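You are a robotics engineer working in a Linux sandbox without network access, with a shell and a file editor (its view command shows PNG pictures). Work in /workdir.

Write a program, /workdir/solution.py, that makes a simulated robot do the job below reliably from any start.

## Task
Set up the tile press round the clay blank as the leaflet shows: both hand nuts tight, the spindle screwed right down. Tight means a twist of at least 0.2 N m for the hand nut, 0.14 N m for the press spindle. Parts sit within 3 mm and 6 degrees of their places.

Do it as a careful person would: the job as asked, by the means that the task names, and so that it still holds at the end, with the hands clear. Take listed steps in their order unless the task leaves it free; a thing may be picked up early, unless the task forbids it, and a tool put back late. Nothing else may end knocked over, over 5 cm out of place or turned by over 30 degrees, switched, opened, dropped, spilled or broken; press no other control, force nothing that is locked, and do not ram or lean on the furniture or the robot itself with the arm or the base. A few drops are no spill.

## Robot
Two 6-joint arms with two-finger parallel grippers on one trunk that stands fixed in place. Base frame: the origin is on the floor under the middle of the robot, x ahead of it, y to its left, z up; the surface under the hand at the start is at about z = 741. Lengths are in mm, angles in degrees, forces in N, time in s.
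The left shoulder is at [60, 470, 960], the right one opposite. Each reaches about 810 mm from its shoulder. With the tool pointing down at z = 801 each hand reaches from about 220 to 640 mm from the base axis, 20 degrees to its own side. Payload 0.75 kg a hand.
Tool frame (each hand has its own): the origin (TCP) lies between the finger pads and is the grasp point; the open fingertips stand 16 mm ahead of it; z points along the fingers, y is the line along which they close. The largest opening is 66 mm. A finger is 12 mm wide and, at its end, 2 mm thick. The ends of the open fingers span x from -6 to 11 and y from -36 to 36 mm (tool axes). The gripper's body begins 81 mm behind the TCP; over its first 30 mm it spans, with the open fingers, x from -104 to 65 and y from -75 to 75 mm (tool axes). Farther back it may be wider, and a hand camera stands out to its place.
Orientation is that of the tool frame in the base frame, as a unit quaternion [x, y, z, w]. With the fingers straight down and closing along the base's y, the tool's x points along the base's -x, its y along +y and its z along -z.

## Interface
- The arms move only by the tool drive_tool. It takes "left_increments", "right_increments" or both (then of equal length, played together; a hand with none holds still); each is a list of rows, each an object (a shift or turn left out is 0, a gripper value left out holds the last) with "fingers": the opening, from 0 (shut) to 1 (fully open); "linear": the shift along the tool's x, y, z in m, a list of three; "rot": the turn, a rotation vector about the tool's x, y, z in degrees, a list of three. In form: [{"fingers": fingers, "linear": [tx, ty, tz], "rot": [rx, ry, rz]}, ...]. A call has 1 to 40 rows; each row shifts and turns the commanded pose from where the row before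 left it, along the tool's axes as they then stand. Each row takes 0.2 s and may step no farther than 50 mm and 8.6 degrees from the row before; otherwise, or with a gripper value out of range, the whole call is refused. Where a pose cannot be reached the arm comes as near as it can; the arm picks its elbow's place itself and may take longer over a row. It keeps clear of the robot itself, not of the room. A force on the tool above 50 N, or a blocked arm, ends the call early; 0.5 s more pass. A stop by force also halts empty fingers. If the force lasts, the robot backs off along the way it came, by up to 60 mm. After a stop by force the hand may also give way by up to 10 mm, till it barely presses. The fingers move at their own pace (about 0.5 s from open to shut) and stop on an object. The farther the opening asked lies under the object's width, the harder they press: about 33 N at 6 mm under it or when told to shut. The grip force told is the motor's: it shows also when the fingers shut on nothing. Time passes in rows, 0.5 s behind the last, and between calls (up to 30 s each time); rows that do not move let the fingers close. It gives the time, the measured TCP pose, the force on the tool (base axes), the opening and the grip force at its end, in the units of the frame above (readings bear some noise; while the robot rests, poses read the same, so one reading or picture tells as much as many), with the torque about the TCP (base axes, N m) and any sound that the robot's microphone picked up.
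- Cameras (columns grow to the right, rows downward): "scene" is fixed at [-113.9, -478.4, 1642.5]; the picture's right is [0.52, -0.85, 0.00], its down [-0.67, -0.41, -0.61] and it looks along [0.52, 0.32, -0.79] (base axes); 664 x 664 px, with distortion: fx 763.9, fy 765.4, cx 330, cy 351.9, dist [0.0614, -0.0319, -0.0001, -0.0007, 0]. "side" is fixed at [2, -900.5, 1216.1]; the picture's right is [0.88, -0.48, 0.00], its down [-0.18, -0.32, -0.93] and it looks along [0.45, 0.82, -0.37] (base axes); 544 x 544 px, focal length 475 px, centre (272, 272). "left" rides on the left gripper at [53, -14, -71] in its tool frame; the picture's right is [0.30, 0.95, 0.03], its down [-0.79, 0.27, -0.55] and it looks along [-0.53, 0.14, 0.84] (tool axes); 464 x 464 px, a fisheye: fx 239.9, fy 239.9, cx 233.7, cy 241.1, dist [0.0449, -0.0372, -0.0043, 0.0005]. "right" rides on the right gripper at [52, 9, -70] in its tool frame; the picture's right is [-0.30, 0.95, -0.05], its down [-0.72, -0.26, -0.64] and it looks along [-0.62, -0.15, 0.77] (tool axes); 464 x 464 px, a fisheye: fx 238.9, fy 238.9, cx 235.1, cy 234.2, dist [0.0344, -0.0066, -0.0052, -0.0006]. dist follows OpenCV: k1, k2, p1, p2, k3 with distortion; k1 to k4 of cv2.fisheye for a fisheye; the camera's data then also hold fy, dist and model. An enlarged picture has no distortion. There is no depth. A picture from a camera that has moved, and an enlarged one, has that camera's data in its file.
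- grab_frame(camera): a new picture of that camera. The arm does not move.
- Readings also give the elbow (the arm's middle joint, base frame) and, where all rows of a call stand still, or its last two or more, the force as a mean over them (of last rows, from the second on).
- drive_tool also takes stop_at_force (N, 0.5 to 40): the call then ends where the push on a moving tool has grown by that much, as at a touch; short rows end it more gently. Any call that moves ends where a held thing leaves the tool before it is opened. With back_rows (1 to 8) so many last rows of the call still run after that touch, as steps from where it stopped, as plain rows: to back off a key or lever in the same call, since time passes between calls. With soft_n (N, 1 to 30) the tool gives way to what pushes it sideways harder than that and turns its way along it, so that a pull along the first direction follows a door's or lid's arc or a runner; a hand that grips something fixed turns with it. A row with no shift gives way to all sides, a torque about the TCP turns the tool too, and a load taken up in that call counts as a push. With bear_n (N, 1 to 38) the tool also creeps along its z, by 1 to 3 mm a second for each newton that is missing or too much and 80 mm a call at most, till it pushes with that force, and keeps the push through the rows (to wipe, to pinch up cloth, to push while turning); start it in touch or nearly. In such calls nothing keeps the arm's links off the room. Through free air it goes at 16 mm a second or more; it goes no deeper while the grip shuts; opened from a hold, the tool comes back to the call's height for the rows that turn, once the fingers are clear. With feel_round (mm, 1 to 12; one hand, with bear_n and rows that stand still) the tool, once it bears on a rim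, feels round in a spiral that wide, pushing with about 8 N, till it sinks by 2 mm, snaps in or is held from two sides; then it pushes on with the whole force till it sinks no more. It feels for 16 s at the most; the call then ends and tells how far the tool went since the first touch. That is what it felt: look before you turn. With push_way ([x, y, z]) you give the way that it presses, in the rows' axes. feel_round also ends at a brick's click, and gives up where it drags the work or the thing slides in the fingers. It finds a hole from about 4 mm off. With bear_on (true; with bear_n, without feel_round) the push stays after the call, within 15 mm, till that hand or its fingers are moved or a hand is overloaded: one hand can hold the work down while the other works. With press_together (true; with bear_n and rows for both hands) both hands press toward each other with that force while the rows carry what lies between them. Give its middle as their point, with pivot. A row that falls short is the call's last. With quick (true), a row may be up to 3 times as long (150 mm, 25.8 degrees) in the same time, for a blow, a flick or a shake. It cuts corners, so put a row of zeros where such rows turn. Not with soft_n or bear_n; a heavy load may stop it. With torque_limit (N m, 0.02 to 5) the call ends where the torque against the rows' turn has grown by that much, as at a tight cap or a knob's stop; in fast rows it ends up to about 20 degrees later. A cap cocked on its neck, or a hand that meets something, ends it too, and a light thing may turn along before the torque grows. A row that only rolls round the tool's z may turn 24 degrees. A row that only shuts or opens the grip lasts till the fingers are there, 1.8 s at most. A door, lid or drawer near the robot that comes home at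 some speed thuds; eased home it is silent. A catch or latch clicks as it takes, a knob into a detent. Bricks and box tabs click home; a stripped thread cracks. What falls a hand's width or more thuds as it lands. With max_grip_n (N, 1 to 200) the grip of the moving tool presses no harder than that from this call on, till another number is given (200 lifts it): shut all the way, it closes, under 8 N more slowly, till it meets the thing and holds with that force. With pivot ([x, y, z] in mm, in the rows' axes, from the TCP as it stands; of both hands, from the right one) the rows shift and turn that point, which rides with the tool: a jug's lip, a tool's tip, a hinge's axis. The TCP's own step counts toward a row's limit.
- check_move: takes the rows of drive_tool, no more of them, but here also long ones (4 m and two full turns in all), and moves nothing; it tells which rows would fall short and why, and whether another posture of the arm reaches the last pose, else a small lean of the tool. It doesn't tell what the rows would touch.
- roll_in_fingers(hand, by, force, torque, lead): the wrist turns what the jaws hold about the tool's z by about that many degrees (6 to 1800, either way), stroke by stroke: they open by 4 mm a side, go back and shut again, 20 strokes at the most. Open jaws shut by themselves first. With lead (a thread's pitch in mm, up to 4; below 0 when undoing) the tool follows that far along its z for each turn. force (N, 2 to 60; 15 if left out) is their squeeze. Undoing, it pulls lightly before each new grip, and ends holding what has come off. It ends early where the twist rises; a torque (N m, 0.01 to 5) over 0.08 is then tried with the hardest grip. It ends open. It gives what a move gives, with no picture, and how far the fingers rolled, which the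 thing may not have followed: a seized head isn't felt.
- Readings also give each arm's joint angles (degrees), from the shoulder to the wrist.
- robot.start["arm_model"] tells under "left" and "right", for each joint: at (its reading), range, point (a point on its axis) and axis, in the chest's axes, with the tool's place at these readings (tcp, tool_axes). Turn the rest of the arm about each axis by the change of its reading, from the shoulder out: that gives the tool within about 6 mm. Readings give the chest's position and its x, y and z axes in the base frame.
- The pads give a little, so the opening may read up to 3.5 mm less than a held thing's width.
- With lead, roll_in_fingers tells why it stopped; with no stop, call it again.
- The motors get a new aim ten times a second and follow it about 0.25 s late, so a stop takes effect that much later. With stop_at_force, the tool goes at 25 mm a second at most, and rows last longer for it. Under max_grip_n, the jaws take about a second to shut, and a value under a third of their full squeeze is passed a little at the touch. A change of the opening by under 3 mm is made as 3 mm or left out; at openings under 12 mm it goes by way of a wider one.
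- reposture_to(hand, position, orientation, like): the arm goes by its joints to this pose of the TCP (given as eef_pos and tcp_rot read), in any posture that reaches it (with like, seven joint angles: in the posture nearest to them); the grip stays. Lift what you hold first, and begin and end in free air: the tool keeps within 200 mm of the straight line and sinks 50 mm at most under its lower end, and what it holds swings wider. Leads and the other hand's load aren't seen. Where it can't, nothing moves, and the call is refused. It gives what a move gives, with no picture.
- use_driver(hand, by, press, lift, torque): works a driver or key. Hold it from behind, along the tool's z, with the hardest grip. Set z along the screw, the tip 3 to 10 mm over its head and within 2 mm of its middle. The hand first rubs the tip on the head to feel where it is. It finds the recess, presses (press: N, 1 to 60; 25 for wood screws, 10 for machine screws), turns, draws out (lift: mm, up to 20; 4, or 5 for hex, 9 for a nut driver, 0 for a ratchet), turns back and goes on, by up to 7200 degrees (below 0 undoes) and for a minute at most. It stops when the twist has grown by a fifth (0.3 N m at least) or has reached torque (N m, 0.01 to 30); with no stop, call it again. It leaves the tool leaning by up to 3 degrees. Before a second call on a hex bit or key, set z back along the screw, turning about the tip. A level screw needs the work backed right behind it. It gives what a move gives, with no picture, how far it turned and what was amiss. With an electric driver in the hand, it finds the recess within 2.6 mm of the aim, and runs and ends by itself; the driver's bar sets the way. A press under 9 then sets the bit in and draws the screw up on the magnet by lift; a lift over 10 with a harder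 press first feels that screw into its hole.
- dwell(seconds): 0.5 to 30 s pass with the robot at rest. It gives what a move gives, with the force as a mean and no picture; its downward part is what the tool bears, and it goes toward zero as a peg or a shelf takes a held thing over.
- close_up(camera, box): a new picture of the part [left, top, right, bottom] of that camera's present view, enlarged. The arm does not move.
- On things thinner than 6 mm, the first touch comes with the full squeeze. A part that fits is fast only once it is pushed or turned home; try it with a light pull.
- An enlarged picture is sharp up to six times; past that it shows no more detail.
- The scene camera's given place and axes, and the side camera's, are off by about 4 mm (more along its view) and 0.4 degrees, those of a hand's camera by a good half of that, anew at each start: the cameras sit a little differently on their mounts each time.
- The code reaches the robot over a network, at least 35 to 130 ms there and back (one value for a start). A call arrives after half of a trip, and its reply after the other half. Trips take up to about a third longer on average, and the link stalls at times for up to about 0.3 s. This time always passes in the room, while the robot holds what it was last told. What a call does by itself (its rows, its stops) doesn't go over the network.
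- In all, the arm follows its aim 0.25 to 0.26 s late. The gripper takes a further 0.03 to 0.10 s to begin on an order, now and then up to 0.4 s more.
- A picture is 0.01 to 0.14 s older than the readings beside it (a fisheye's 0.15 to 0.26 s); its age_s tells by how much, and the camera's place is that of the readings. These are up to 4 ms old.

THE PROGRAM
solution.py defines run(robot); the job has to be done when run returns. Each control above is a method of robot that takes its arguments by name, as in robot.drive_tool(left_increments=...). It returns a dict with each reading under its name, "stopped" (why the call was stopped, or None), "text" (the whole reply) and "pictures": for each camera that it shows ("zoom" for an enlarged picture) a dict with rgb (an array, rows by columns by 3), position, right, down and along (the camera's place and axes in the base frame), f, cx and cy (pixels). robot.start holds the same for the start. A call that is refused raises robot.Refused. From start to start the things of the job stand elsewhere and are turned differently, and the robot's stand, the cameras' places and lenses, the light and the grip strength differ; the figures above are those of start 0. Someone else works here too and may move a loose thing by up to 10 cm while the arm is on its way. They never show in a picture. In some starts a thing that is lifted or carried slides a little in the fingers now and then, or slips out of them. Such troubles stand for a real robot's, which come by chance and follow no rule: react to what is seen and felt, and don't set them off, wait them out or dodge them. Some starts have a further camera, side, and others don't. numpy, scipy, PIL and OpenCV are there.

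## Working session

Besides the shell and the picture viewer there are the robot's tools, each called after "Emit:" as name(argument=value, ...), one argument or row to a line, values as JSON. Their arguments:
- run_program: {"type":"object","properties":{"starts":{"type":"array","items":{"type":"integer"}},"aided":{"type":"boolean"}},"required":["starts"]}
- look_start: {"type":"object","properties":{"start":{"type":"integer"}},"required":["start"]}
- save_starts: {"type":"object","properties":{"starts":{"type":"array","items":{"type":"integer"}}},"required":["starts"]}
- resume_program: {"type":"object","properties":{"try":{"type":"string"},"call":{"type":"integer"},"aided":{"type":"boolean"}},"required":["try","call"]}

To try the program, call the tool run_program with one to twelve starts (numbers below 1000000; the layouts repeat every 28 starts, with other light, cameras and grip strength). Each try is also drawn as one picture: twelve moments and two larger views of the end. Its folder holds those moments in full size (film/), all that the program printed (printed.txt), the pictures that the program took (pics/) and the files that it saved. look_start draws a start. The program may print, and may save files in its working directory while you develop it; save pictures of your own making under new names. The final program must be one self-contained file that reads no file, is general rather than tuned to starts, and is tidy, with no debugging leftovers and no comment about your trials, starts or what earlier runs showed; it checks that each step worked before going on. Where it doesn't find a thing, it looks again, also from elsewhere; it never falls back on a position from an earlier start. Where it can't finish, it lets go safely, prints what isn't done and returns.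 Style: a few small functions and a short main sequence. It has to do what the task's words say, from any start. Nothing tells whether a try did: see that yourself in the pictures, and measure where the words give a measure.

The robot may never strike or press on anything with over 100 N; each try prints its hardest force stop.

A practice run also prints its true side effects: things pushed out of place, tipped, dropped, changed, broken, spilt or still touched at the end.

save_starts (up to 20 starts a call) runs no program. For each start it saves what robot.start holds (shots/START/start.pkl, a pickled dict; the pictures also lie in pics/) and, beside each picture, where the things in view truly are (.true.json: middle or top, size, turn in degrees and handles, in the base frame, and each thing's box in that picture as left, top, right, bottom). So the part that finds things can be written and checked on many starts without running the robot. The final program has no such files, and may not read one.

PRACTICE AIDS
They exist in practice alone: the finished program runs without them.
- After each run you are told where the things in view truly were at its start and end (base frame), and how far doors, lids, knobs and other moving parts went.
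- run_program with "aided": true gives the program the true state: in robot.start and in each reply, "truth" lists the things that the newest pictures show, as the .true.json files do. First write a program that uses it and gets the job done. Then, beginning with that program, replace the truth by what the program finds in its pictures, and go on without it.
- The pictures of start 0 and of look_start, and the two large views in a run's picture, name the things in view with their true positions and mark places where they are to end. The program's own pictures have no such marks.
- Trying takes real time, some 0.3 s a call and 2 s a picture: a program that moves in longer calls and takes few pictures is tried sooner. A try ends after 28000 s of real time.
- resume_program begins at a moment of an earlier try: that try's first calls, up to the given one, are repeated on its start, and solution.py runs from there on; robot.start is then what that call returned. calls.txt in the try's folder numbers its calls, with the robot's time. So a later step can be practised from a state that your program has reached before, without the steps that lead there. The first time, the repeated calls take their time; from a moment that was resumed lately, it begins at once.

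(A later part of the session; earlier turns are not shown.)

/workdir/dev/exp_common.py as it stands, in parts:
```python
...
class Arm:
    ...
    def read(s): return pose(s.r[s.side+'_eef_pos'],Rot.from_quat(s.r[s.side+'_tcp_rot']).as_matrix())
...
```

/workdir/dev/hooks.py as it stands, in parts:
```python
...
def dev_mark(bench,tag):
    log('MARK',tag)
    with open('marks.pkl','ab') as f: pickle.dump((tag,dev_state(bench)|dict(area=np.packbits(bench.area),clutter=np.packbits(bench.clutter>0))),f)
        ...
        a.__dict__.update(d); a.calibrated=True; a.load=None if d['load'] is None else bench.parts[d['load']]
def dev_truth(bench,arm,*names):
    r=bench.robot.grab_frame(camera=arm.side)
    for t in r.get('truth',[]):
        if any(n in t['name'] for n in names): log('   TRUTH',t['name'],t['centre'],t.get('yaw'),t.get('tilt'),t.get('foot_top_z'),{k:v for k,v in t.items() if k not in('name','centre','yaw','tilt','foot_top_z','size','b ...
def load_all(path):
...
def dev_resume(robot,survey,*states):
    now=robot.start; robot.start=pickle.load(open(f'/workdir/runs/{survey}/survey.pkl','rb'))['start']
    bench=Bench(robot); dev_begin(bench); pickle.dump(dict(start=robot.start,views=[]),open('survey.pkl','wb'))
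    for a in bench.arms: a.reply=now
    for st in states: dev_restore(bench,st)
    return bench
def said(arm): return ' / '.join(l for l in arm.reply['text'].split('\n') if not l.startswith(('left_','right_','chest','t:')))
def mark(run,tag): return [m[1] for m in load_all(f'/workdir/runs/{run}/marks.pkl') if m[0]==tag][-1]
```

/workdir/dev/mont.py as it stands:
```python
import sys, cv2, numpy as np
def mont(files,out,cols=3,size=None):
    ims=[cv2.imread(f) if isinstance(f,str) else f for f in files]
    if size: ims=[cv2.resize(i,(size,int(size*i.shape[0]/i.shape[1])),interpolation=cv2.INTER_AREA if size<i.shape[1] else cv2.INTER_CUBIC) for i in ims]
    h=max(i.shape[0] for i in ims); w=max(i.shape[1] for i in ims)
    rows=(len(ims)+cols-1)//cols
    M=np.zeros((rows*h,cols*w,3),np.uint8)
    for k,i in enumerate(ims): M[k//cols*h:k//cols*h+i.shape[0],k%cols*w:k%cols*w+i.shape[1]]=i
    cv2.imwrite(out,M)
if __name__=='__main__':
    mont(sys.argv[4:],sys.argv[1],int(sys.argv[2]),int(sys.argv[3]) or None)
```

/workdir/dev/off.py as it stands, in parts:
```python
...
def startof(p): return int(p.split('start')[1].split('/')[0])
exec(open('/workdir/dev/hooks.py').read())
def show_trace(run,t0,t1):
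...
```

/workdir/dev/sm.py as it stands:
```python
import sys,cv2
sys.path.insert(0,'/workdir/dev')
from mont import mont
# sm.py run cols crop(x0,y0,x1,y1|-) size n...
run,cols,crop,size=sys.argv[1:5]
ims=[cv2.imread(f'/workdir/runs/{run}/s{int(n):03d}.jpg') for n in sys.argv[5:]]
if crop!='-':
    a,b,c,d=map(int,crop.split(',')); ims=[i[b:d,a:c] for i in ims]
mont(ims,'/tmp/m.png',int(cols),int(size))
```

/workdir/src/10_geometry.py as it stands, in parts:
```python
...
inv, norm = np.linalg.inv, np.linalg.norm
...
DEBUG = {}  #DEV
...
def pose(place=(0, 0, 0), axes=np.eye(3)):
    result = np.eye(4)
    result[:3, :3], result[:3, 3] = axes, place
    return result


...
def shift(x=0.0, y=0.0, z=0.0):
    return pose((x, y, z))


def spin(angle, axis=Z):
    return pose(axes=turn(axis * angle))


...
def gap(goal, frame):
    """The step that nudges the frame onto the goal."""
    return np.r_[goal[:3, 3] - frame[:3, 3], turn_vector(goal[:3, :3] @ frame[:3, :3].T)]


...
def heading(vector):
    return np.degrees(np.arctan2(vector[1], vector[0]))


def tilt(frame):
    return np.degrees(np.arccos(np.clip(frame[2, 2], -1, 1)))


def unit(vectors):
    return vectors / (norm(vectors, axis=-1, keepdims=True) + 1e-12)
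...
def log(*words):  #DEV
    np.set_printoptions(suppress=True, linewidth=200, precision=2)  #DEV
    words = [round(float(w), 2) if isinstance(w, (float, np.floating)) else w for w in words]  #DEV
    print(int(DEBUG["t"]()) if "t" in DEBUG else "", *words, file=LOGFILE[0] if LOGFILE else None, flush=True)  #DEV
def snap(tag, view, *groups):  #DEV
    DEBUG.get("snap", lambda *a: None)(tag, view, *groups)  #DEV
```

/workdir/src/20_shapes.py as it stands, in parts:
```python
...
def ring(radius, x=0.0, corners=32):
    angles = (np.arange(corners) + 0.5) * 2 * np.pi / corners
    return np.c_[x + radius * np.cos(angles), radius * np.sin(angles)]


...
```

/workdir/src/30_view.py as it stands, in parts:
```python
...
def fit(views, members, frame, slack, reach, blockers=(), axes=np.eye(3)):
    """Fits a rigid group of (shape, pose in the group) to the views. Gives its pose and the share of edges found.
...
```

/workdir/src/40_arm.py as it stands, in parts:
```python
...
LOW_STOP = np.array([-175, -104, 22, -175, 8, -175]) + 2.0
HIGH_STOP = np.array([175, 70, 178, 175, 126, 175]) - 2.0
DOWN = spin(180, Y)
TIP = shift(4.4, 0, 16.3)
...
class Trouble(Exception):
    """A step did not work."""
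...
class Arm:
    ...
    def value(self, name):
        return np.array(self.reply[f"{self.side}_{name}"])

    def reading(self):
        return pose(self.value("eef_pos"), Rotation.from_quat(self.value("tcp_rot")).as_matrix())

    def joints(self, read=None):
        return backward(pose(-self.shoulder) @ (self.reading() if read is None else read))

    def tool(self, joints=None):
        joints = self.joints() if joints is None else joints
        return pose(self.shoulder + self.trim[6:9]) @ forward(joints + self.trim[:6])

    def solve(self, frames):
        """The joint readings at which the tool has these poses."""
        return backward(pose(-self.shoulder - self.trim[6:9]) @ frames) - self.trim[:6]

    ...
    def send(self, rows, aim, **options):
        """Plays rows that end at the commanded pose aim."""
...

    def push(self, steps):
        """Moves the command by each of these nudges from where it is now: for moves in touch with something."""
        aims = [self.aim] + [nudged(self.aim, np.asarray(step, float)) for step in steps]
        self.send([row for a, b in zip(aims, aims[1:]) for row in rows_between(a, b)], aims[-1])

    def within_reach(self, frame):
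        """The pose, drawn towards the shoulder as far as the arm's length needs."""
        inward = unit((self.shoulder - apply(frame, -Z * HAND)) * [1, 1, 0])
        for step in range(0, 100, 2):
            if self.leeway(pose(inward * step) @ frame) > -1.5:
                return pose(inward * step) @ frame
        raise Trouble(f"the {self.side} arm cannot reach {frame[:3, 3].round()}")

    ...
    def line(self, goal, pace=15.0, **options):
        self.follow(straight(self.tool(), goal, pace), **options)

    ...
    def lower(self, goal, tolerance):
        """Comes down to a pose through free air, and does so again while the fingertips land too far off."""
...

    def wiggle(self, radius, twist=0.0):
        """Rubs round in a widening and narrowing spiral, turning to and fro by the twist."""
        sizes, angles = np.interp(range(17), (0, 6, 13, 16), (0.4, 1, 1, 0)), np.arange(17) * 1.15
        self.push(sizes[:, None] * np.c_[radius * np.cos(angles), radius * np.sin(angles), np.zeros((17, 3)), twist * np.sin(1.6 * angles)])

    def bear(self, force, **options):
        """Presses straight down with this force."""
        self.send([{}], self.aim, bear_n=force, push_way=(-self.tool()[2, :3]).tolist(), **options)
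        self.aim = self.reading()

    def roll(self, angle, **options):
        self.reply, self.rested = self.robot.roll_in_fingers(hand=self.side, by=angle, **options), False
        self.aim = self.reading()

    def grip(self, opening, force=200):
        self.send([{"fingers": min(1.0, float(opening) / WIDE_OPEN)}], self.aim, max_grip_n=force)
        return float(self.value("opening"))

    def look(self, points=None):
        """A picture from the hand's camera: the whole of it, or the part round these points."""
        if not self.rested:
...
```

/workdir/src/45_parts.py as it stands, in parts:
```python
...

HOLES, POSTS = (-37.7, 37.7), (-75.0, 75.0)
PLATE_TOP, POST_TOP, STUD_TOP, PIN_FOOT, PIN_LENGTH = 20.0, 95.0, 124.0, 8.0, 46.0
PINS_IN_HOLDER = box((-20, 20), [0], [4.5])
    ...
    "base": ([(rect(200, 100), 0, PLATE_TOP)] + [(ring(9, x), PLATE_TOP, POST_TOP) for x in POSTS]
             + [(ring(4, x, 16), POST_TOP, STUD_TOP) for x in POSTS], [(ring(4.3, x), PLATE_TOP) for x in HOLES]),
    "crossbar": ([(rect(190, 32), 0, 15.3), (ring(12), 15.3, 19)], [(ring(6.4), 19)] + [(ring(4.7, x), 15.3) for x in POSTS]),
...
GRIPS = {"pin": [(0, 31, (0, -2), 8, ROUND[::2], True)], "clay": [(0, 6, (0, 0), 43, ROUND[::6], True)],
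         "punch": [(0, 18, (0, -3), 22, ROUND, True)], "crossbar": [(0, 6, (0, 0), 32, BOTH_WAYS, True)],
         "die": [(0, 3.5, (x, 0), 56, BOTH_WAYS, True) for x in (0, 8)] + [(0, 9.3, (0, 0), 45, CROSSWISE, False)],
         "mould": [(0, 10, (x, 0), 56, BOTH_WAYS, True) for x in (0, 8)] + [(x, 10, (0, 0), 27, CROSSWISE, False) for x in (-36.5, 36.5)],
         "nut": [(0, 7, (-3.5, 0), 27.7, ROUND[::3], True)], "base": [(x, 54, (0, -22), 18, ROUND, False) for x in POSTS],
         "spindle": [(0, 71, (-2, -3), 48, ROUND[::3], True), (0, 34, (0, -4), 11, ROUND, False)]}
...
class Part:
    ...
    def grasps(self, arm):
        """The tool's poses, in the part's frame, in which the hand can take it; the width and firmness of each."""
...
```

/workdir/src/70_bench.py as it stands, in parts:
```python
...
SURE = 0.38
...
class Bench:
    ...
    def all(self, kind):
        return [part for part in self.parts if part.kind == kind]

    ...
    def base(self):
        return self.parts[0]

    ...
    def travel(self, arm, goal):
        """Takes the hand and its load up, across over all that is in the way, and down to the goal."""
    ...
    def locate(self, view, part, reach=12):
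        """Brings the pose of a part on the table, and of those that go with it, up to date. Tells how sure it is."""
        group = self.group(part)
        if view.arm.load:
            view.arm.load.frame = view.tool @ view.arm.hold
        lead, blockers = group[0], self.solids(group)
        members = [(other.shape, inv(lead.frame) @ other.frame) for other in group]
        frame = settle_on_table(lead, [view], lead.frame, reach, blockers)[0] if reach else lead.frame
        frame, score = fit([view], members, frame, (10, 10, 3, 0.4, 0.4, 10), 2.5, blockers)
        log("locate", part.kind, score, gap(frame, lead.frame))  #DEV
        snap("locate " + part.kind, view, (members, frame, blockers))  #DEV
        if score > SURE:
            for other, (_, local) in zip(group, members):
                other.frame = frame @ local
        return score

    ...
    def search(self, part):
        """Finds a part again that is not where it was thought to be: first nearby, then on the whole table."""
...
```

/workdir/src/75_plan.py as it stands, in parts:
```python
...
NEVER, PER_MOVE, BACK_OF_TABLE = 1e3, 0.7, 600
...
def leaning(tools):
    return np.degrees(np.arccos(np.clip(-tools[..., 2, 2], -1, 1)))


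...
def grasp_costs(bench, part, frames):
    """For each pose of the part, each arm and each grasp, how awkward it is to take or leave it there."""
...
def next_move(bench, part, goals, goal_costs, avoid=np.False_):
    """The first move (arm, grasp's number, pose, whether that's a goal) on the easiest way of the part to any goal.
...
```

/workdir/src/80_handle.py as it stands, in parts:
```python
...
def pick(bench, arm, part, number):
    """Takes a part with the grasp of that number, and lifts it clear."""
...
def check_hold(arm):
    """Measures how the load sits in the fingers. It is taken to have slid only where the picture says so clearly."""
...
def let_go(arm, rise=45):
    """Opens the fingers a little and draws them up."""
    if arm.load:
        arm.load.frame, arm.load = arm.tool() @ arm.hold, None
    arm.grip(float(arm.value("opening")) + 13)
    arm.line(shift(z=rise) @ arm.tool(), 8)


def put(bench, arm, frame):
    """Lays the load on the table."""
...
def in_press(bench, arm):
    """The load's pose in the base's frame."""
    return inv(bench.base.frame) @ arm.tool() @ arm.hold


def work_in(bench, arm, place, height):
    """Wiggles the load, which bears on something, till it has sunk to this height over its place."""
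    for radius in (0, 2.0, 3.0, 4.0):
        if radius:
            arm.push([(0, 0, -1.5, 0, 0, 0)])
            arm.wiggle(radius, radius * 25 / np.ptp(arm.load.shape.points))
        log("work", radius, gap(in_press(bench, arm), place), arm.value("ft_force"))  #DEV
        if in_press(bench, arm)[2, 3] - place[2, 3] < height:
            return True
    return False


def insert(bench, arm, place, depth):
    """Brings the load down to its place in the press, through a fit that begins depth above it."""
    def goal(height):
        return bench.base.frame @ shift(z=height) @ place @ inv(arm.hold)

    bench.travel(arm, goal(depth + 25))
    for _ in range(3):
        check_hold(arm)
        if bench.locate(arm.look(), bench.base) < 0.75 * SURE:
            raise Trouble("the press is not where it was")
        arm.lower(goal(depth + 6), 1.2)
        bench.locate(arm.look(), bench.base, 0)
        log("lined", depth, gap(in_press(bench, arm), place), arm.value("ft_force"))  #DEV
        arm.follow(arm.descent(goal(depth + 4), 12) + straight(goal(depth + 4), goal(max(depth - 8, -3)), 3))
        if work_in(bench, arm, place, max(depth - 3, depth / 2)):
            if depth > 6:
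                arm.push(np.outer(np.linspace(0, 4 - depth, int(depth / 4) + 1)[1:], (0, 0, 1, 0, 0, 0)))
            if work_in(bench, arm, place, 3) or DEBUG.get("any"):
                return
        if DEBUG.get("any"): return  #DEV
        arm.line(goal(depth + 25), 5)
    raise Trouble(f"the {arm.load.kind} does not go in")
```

```bash
cd /workdir && python3 - <<'E'
p='/workdir/src/45_parts.py'; s=open(p).read()
s=s.replace("(-37.7, 37.7)","(-38.0, 38.0)").replace("20.0, 95.0, 124.0, 8.0, 46.0","20.3, 96.0, 124.5, 7.5, 46.0").replace("ring(4.3, x), PLATE_TOP","ring(4.2, x), PLATE_TOP")
open(p,'w').write(s)
p='/workdir/src/10_geometry.py'; s=open(p).read()
s=s.replace('''def unit(''','''def levelled(frame):
    """The pose set upright, where it is nearly so."""
    return pose(frame[:3, 3]) @ spin(heading(frame[:3, 0])) if tilt(frame) < 6 else frame


def unit(''')
open(p,'w').write(s)
p='/workdir/src/70_bench.py'; s=open(p).read()
s=s.replace("frame, score = fit([view], members, frame, (10, 10, 3, 0.4, 0.4, 10), 2.5, blockers)","frame, score = fit([view], members, levelled(frame), (10, 10, 3, 0.3, 0.3, 10), 2.5, blockers)")
open(p,'w').write(s)
p='/workdir/src/40_arm.py'; s=open(p).read()
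a=s.index("    def wiggle(self"); b=s.index("    def grip(self")
s=s[:a]+'''    def bear(self, force, **options):
        """Presses straight down with this force."""
        with suppress(Stopped):
            self.send([{}], self.aim, bear_n=force, push_way=(-self.tool()[2, :3]).tolist(), **options)
        self.aim = self.reading()

    def roll(self, angle, pace=22.5, **options):
        """Turns the hand about its own axis, clockwise as seen from the wrist. Tells whether it went all the way."""
        count = int(np.ceil(abs(angle) / pace))
        with suppress(Stopped):
            self.send([{"rot": [0, 0, float(angle) / count]} for _ in range(count)], self.aim @ spin(angle), **options)
            return True
        return False

'''+s[b:]
a=s.index("    def push(self"); b=s.index("    def within_reach(")
s=s[:a]+s[b:]
open(p,'w').write(s)
p='/workdir/src/10_geometry.py'; s=open(p).read()
s="from contextlib import suppress\n"+s
open(p,'w').write(s)
p='/workdir/src/80_handle.py'; s=open(p).read()
a=s.index("def work_in(")
s=s[:a]+'''def insert(bench, arm, place, depth):
    """Brings the load down to its place in the press, through a fit that begins depth above it."""
    def goal(height):
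        return bench.base.frame @ shift(z=height) @ place @ inv(arm.hold)

    bench.travel(arm, goal(depth + 25))
    for _ in range(4):
        check_hold(arm)
        if bench.locate(arm.look(), bench.base) < 0.75 * SURE:
            raise Trouble("the press is not where it was")
        arm.lower(goal(depth + 6), 1.1)
        log("lined", depth, gap(in_press(bench, arm), place), arm.value("ft_force"))  #DEV
        if arm.load.kind == "clay":
            return arm.line(goal(1), 4)
        arm.bear(6, feel_round=4)
        miss = gap(in_press(bench, arm), place)
        log("felt", miss, arm.value("ft_force"), DEBUG["said"](arm))  #DEV
        if miss[2] < min(3.5, 0.6 * depth) and norm(miss[:2]) < 5:
            return
        arm.line(shift(z=depth + 25 - miss[2]) @ arm.tool(), 5)
    raise Trouble(f"the {arm.load.kind} does not go in")


def take_knob(bench, arm, part, grasp):
    """Sets the open fingers round a nut or knob on its thread, with the wrist wound back as far as it goes."""
    def spare(frame):
        return (arm.solve(frame)[5] - LOW_STOP[5] - 8) % 360

    arm.roll(-max(arm.joints()[5] - LOW_STOP[5] - 30, 0) // 45 * 45 + 45 * 0) if False else None
    grasp = min((twin @ grasp for twin in part.twins), key=lambda way: spare(part.frame @ way))
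    arm.roll(arm.solve(part.frame @ grasp)[5] - arm.joints()[5])
    view = arm.look()
    bench.locate(view, bench.base, 0)
    frame, score = fit([view], part.alone, part.frame, (2, 2, 3, 0.3, 0.3, 15), 3)
    log("knob", score, gap(frame, part.frame), "z", (inv(bench.base.frame) @ frame)[2, 3] / bench.scale, "hand", gap(arm.tool(), frame @ grasp))  #DEV
    snap("knob", view, (part.alone, frame, []))  #DEV
    if norm(gap(frame @ grasp, arm.tool())[:3] * [1, 1, 0.7]) > 2:
        arm.lower(frame @ grasp, 1.8)


def screw(bench, arm, pitch, seat, torque):
    """Turns the load, which sits on the start of its thread, down to the height of its seat, and tightens it."""
    part, width = arm.load, float(arm.value("opening"))
    grasp = shift(z=GRIPS[part.kind][0][1] * part.scale) @ DOWN @ shift(-0.5, 0, -TIP[2, 3])
    arm.load = None
    for _ in range(25):
        arm.grip(0, 14)
        before = arm.joints()[5]
        free = arm.roll(HIGH_STOP[5] - 8 - before, torque_limit=0.6 * torque)
        turned = arm.joints()[5] - before
        log("stroke", turned, arm.value("wrist_torque"), arm.value("ft_force"), arm.value("opening"), DEBUG["said"](arm))  #DEV
        if not free:
            arm.grip(0)
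            free = arm.roll(min(60, HIGH_STOP[5] - arm.joints()[5]), 3, torque_limit=1.5 * torque)
            log("tighten", arm.joints()[5] - before - turned, arm.value("wrist_torque"), arm.value("ft_force"), arm.value("opening"), DEBUG["said"](arm))  #DEV
            turned = arm.joints()[5] - before
        part.place = shift(z=max(-pitch * turned / 360, seat - part.place[2, 3])) @ part.place @ spin(-turned)
        part.frame = bench.base.frame @ part.place
        arm.grip(width + 15)
        DEBUG["truth"](bench, arm, part.kind)  #DEV
        if not free:
            return arm.line(shift(z=45) @ arm.tool(), 8)
        take_knob(bench, arm, part, grasp)
    raise Trouble(f"the {part.kind} does not get tight")
'''
s=s.replace("    arm.roll(-max(arm.joints()[5] - LOW_STOP[5] - 30, 0) // 45 * 45 + 45 * 0) if False else None\n","")
open(p,'w').write(s)
p='/workdir/dev/hooks.py'; s=open(p).read()
a=s.index("def said(arm)"); b=s.index("def mark(")
s=s[:a]+'''def said(arm): return ' / '.join(l for l in arm.reply['text'].split('\\n') if not l.startswith(('left_','right_','chest','t:')) and 'joints allow' not in l).replace('; the commanded pose is now the measured one','').replace('since the first touch','').replace('it sank and bears again, or is held from two sides','SANK').replace('stopped in row','row')
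DEBUG['said']=said; DEBUG['truth']=dev_truth
'''+s[b:]
s=s.replace("def dev_truth(bench,arm,*names):\n","def dev_truth(bench,arm,*names):\n    if 'truth' not in bench.robot.start or not DEBUG.get('aided',1): return\n")
s=s.replace("if any(n in t['name'] for n in names)","if any(n in t['name'] and 'holder' not in t['name'] for n in names)")
open(p,'w').write(s)
E
cat > dev/x_nut.py <<'E'

def run(robot):
    bench=dev_resume(robot,'011_start1',mark('017_start1','nut on')); arm=bench.arms[0]; s=bench.scale
    try:
        for p in bench.parts:
            if p.place is not None and p.kind!='pin': p.place=shift(z=1)@p.place; p.frame=bench.base.frame@p.place
        P=in_press(bench,arm); place=shift(-75*s,0,119.7*s)@spin(heading(P[:3,0])); part=arm.load
        arm.line(shift(z=25)@arm.tool(),5)
        for kind,x,z,entry in [(None,0,119.7,124.5),("nut",75,119.7,124.5),("spindle",0,107,115)]:
          if kind:
            part=[p for p in bench.all(kind) if p.place is None][0]
            places=[shift(x*s,0,z*s)@t for t in part.twins]
            for _ in range(6):
                goals=[bench.base.frame@p for p in places]
                c=grasp_costs(bench,part,goals)+NEVER*~part.grasps(bench.arms[0])[2]
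                c+=leaning(part.known_grasps[0])*(NEVER if kind=='nut' else .2)
                arm,g,frame,last=next_move(bench,part,goals,c)
                try: pick(bench,arm,part,g)
                except Trouble as e: log('TROUBLE',e); let_go(arm); bench.search(part); continue
                if last: break
                put(bench,arm,frame)
            place=places[[frame is g_ for g_ in goals].index(True)]
          dev_mark(bench,'held '+part.kind)
          insert(bench,arm,place,(entry-z)*s)
          if kind=='spindle': dev_truth(bench,arm,kind); dev_mark(bench,'spindle in'); break
          part.place=place; screw(bench,arm,1.25,111.3*s,.2)
    except Exception: log(traceback.format_exc()); print(traceback.format_exc()[-600:])
E
dev/build.sh dev/hooks.py dev/x_nut.py
```

```text
(no output)
```

Emit:
resume_program(
  try="017_start1",
  call=423,
  aided=true,
)

```text
start 1: the program ran to its end; ended at 1191 s after 285 calls; force stops 0; side effects: none; picture: runs/019_start1/film.png
truly, at the start (base frame, mm): press base middle [492.0, 138.0, 806.0], turned -41.0 degrees; guide pin middle [290.0, 263.0, 773.0], turned 55.0 degrees; guide pin middle [298.0, 226.0, 773.0], turned -46.0 degrees; flower die middle [365.0, 464.0, 753.0], turned -167.0 degrees; tile mould middle [476.0, 347.0, 756.0], turned -17.0 degrees; clay blank middle [360.0, 368.0, 752.0], turned -114.0 degrees; square punch middle [503.0, -29.0, 760.0], turned 32.0 degrees; press crossbar middle [321.0, 99.0, 756.0], turned -77.0 degrees; hand nut middle [336.0, -95.0, 754.0], turned -5.0 degrees; hand nut middle [354.0, -140.0, 754.0], turned -66.0 degrees; press spindle middle [418.0, -137.0, 762.0], turned -180.0 degrees; spindle holder middle [551.0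, -127.0, 766.0], turned -71.0 degrees; pin holder middle [294.0, 245.0, 756.0], turned -78.0 degrees; folded orange t-shirt middle [413.0, 669.0, 777.0]
truly, at the end (base frame, mm): press base middle [419.0, 203.0, 806.0], turned -40.0 degrees; guide pin middle [447.0, 179.0, 776.0], turned 51.0 degrees; flower die middle [420.0, 203.0, 774.0], turned 140.0 degrees; tile mould middle [420.0, 202.0, 785.0], turned -40.0 degrees; square punch middle [421.0, 201.0, 803.0], turned -40.0 degrees; press crossbar middle [420.0, 202.0, 847.0], turned -40.0 degrees; hand nut middle [365.0, 248.0, 861.0], turned -12.0 degrees; hand nut middle [473.0, 157.0, 861.0], turned -106.0 degrees; press spindle middle [360.0, -48.0, 762.0], turned -76.0 degrees; pin holder middle [292.0, 246.0, 756.0], turned -78.0 degrees; spindle holder middle [551.0, -127.0, 766.0], turned -71.0 degrees; leaflet middle [780.0, 88.0, 887.0], turned -72.0 degrees
Traceback (most recent call last):
  File "solution.py", line 1331, in run
    insert(bench,arm,place,(entry-z)*s)
    ~~~~~~^^^^^^^^^^^^^^^^^^^^^^^^^^^^^
  File "solution.py", line 1198, in insert
    check_hold(arm)
    ~~~~~~~~~~^^^^^
  File "solution.py", line 1148, in check_hold
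    view = arm.look(None if np.ptp(part.shape.points) > 85 else around(apply(arm.tool() @ arm.hold, part.shape.points), 18))
                                   ^^^^^^^^^^
AttributeError: 'NoneType' object has no attribute 'shape'
```

```bash
cd /workdir && cat runs/019_start1/log.txt | grep -vE "snap|locate|line up|   lower|hold nut|gripped|TRUTH hand" | tr -s ' ' | cut -c1-210
```

```text
597 MARK held nut
601 lined 4.51 [ 0.83 -0.41 11. 0.02 -0.38 0.09] [ 0.1 -0.1 1.1]
619 felt [-1.69 1.52 4.62 0.25 0.2 -2.02] [ 1.7 -5.2 9.3] the left tool went : [-0.1, -2.1, -0.1]
629 lined 4.51 [ 0.51 -1.25 10.22 0.05 0.02 -0.11] [-0.3 0. 2.1]
639 felt [ 0.88 1.09 -2.91 0.34 -0.32 -0.81] [ 0.8 -0.1 3.8] the left tool went : [-2.6, -0.6, -5.4] / row 1 (left hand): SANK
641 stroke 32.51 [-0.22 0.15 0.01] [ 0.7 -0.5 3.5] 25.6 
647 knob 0.69 [-0.11 0.35 -0.71 0.02 0.02 -0.66] z 118.82 hand [-0.44 0.29 -2.38 -0.91 -5.45 -2.02]
652 stroke 313.34 [-0.36 0.05 0.06] [ 1.2 -0.3 -0.3] 25.7 
658 knob 0.72 [-0.27 0.46 -0.86 0.02 0.02 -3.32] z 117.51 hand [-0.8 -0.06 -1.29 -1.08 -5.46 1.18]
663 stroke 315.58 [-0.27 -0.09 -0.03] [ 1.6 -1.5 -0.8] 25.7 
669 knob 0.72 [-0.27 0.51 -0.97 0.01 0. -2.69] z 116.23 hand [-1.25 1.12 -1.26 -0.83 -5.29 0.48]
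675 stroke 314.95 [-0.19 -0.13 0.04] [-2.7 1.4 -0.1] 25.7 
681 knob 0.72 [-0.26 0.56 -0.89 -0.01 0.01 -2.45] z 115.14 hand [-1.29 0.58 0.32 -0.83 -5.31 0.09]
686 stroke 314.72 [-0.28 0.03 -0.01] [-1.5 1.6 0.4] 25.7 
692 knob 0.71 [-0.16 0.34 -0.61 0. 0. -2.81] z 114.28 hand [-1.64 0.07 1.58 -0.85 -5.24 0.91]
698 stroke 315.25 [-0.18 0.18 0.01] [ 2.5 -2.6 1.7] 25.7 
703 knob 0.72 [-0.16 0.53 -0.92 0. 0.01 -2.46] z 112.78 hand [-2.17 1.23 2.15 -0.59 -5.09 0.13]
712 stroke 313.4 [ 0.03 -0.08 0.02] [-0.1 -1.2 0.2] 25.5 
717 knob 0.68 [-0.34 0.5 -0.72 0.01 0.01 -1.31] z 111.84 hand [-0.91 1.63 -2.23 0.18 0.55 1.12]
722 stroke 51.22 [-0.12 -0.1 -0.22] [-2.5 1.6 -0.3] 26.7 row 5 (left hand): the torque grew by the amount asked
725 tighten 6.02 [-0.03 0.08 -0.24] [0. 0.6 3. ] 25.3 row 5 (left hand): the torque grew by the amount asked
728 plan nut 0.76 now 0.03 direct 1000.0 arm 1 via [305. 15. 747.34] lean 10.01 10.01 w 26.03
746 pick nut off [-0.59 -1.31 0.37 -0.03 -0.01 -0.32]
761 plan nut 0.01 now 0.01 direct 0.01 arm 0 goal [371.84 245.53 860.28] lean 0.03 0.34 w 26.03
784 pick nut off [-0.56 -0.54 1.35 -0.33 0.1 -0.12]
788 MARK held nut
802 lined 4.51 [-0.87 -0.45 10.49 0. 0.12 0.04] [0.8 0.2 1.7]
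820 felt [ 0.01 -1.13 -2.13 -0.41 0.52 0.96] [10.1 -2.4 3.9] the left tool went : [-0.1, 0.0, -0.8]
824 stroke 211.42 [-0.15 0.05 0.03] [10.4 0. -1.6] 25.5 
829 knob 0.49 [-0.46 0.17 2.66 -0.01 0.01 6.61] z 121.75 hand [-6.12 -5.86 -7.1 -0.07 0.14 -8.84]
842 stroke 320.27 [-0.03 0.03 0.02] [ 2.1 -1.7 -0.7] 25.5 
847 knob 0.69 [-0.76 1.22 -1.44 0.02 -0.01 7.18] z 116.2 hand [-0.02 -0.38 -0.08 0.17 0.6 -7.23]
853 stroke 307.5 [-0.08 -0.15 0.04] [ 0.4 -0.6 0.2] 25.9 
859 knob 0.7 [-0.75 1.08 -1.41 0.01 -0.01 3.97] z 115.1 hand [-0.79 -0.02 -0.82 0.09 0.76 -4.13]
864 stroke 315.68 [0.21 0.05 0.03] [ 2.8 -2.6 0.4] 25.6 
870 knob 0.7 [-0.68 0.86 -1.21 0.01 -0. 1.9 ] z 114.14 hand [-1.49 0.59 -0.7 0.31 1.05 -2.08]
876 stroke 315.21 [ 0.15 -0.12 0.02] [-1.7 0.8 1.6] 25.6 
882 knob 0.69 [-0.6 0.74 -1.03 -0. -0.01 1.52] z 113.17 hand [-0.14 -0.62 -0.52 0.07 0.88 -1.49]
887 stroke 314.52 [ 0.04 -0.02 0.06] [ 4.7 -3. -4.3] 25.6 
893 knob 0.7 [-0.63 0.85 -1.25 0.01 -0. 1.2 ] z 111.78 hand [-0.62 -0.16 0.26 0.27 0.94 -1.42]
899 stroke 314.84 [ 0.01 -0.13 0.03] [-0.2 -0.6 -2.3] 25.6 
905 knob 0.69 [-0.6 0.81 -1.25 0.02 -0. 0.43] z 110.62 hand [-2.04 -0.1 0.96 0.32 1.39 -0.47]
910 stroke 95.15 [ 0.03 0.14 -0.26] [-0.3 0.3 1.5] 26.2 row 7 (left hand): the torque grew by the amount asked
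913 tighten 5.56 [-0.04 0.06 -0.22] [ 1.3 -1.2 3.4] 25.1 row 5 (left hand): the torque grew by the amount asked
916 plan spindle 4.7 now 0.0 direct 12.61 arm 1 via [394.03 -65.46 751.42] lean 1.96 1.96 w 45.11
946 pick spindle off [-0.5 0.93 -0.48 -0.04 0.15 0.05]
951 hold spindle 0.34 [-0.15 0.19 -0.05 -0.02 -0.04 0.08] 0.41 [-2.71 0.07 1.23 -0.03 -1.98 0.23]
959 hold spindle 0.37 [-0.14 0.24 0. -0.02 -0.01 -0.12] 0.46 [ 3.83 0.01 13.66 -0.28 15.44 0.49]
966 plan spindle 4.02 now 0.96 direct 4.02 arm 0 goal [421.21 201.55 849.39] lean 58.41 14.75 w 45.11
991 TROUBLE the spindle is not where it was
1012 search spindle 150 0.66
1012 plan spindle 4.0 now 0.94 direct 4.0 arm 0 goal [421.21 201.55 849.39] lean 58.17 14.75 w 45.11
1038 TROUBLE the spindle is not where it was
1060 search spindle 150 0.67
1060 plan spindle 4.0 now 0.94 direct 4.0 arm 0 goal [421.21 201.55 849.39] lean 58.04 14.75 w 45.11
1078 TROUBLE the spindle is not where it was
1100 search spindle 150 0.68
1100 plan spindle 4.0 now 0.94 direct 4.0 arm 0 goal [421.21 201.55 849.39] lean 58.14 14.75 w 45.11
1118 TROUBLE the spindle is not where it was
1140 search spindle 150 0.66
1140 plan spindle 4.0 now 0.94 direct 4.0 arm 0 goal [421.21 201.55 849.39] lean 58.11 14.75 w 45.11
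1158 TROUBLE the spindle is not where it was
1180 search spindle 150 0.7
1180 MARK held spindle
1191 Traceback (most recent call last):
 File "solution.py", line 1331, in run
 insert(bench,arm,place,(entry-z)*s)
 ~~~~~~^^^^^^^^^^^^^^^^^^^^^^^^^^^^^
 File "solution.py", line 1198, in insert
 check_hold(arm)
 ~~~~~~~~~~^^^^^
 File "solution.py", line 1148, in check_hold
 view = arm.look(None if np.ptp(part.shape.points) > 85 else around(apply(arm.tool() @ arm.hold, part.shape.points), 18))
 ^^^^^^^^^^
AttributeError: 'NoneType' object has no attribute 'shape'
```

```bash
cd /workdir && awk '$1>930 && $1<1040' runs/019_start1/log.txt | grep -E "hold|locate|snap" | tr -s ' ' | cut -c1-80 | paste -sd' ' | sed 's/ [0-9]* snap / #/g'; n=$(grep -A1 "946 locate" runs/019_start1/log.txt | tail -1 | awk '{print $3}'); python3 dev/sm.py 019_start1 3 - 440 $n $((n+1)) $((n+2)) $((n+3)) $((n+4)) $((n+5))
```

```text
939 locate spindle 0.54 [-1.15 0.15 -3.15 -0.03 -0.04 -1.92] #45 942 locate spindle 0.51 [-0.02 -0.35 0.29 -0.02 -0.02 0.29] #46 946 locate spindle 0.46 [-0.05 0.16 0.18 -0.03 0.06 -0.11] #47 951 hold spindle 0.34 [-0.15 0.19 -0.05 -0.02 -0.04 0.08] 0.41 [-2.71 0.07 1.23  #48 959 hold spindle 0.37 [-0.14 0.24 0. -0.02 -0.01 -0.12] 0.46 [ 3.83 0.01 13.66 - #49 966 locate spindle 0.75 [ 0.6 -0.73 -2.1 -0.26 -0.13 5.48] #50 991 locate spindle 0.92 [ 9.74 11.8 0.57 -0.18 0.14 11.88] #51 #52 1038 locate spindle 0.91 [ 9.29 11.71 -2.32 -0.2 0.01 11.65] #53
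```

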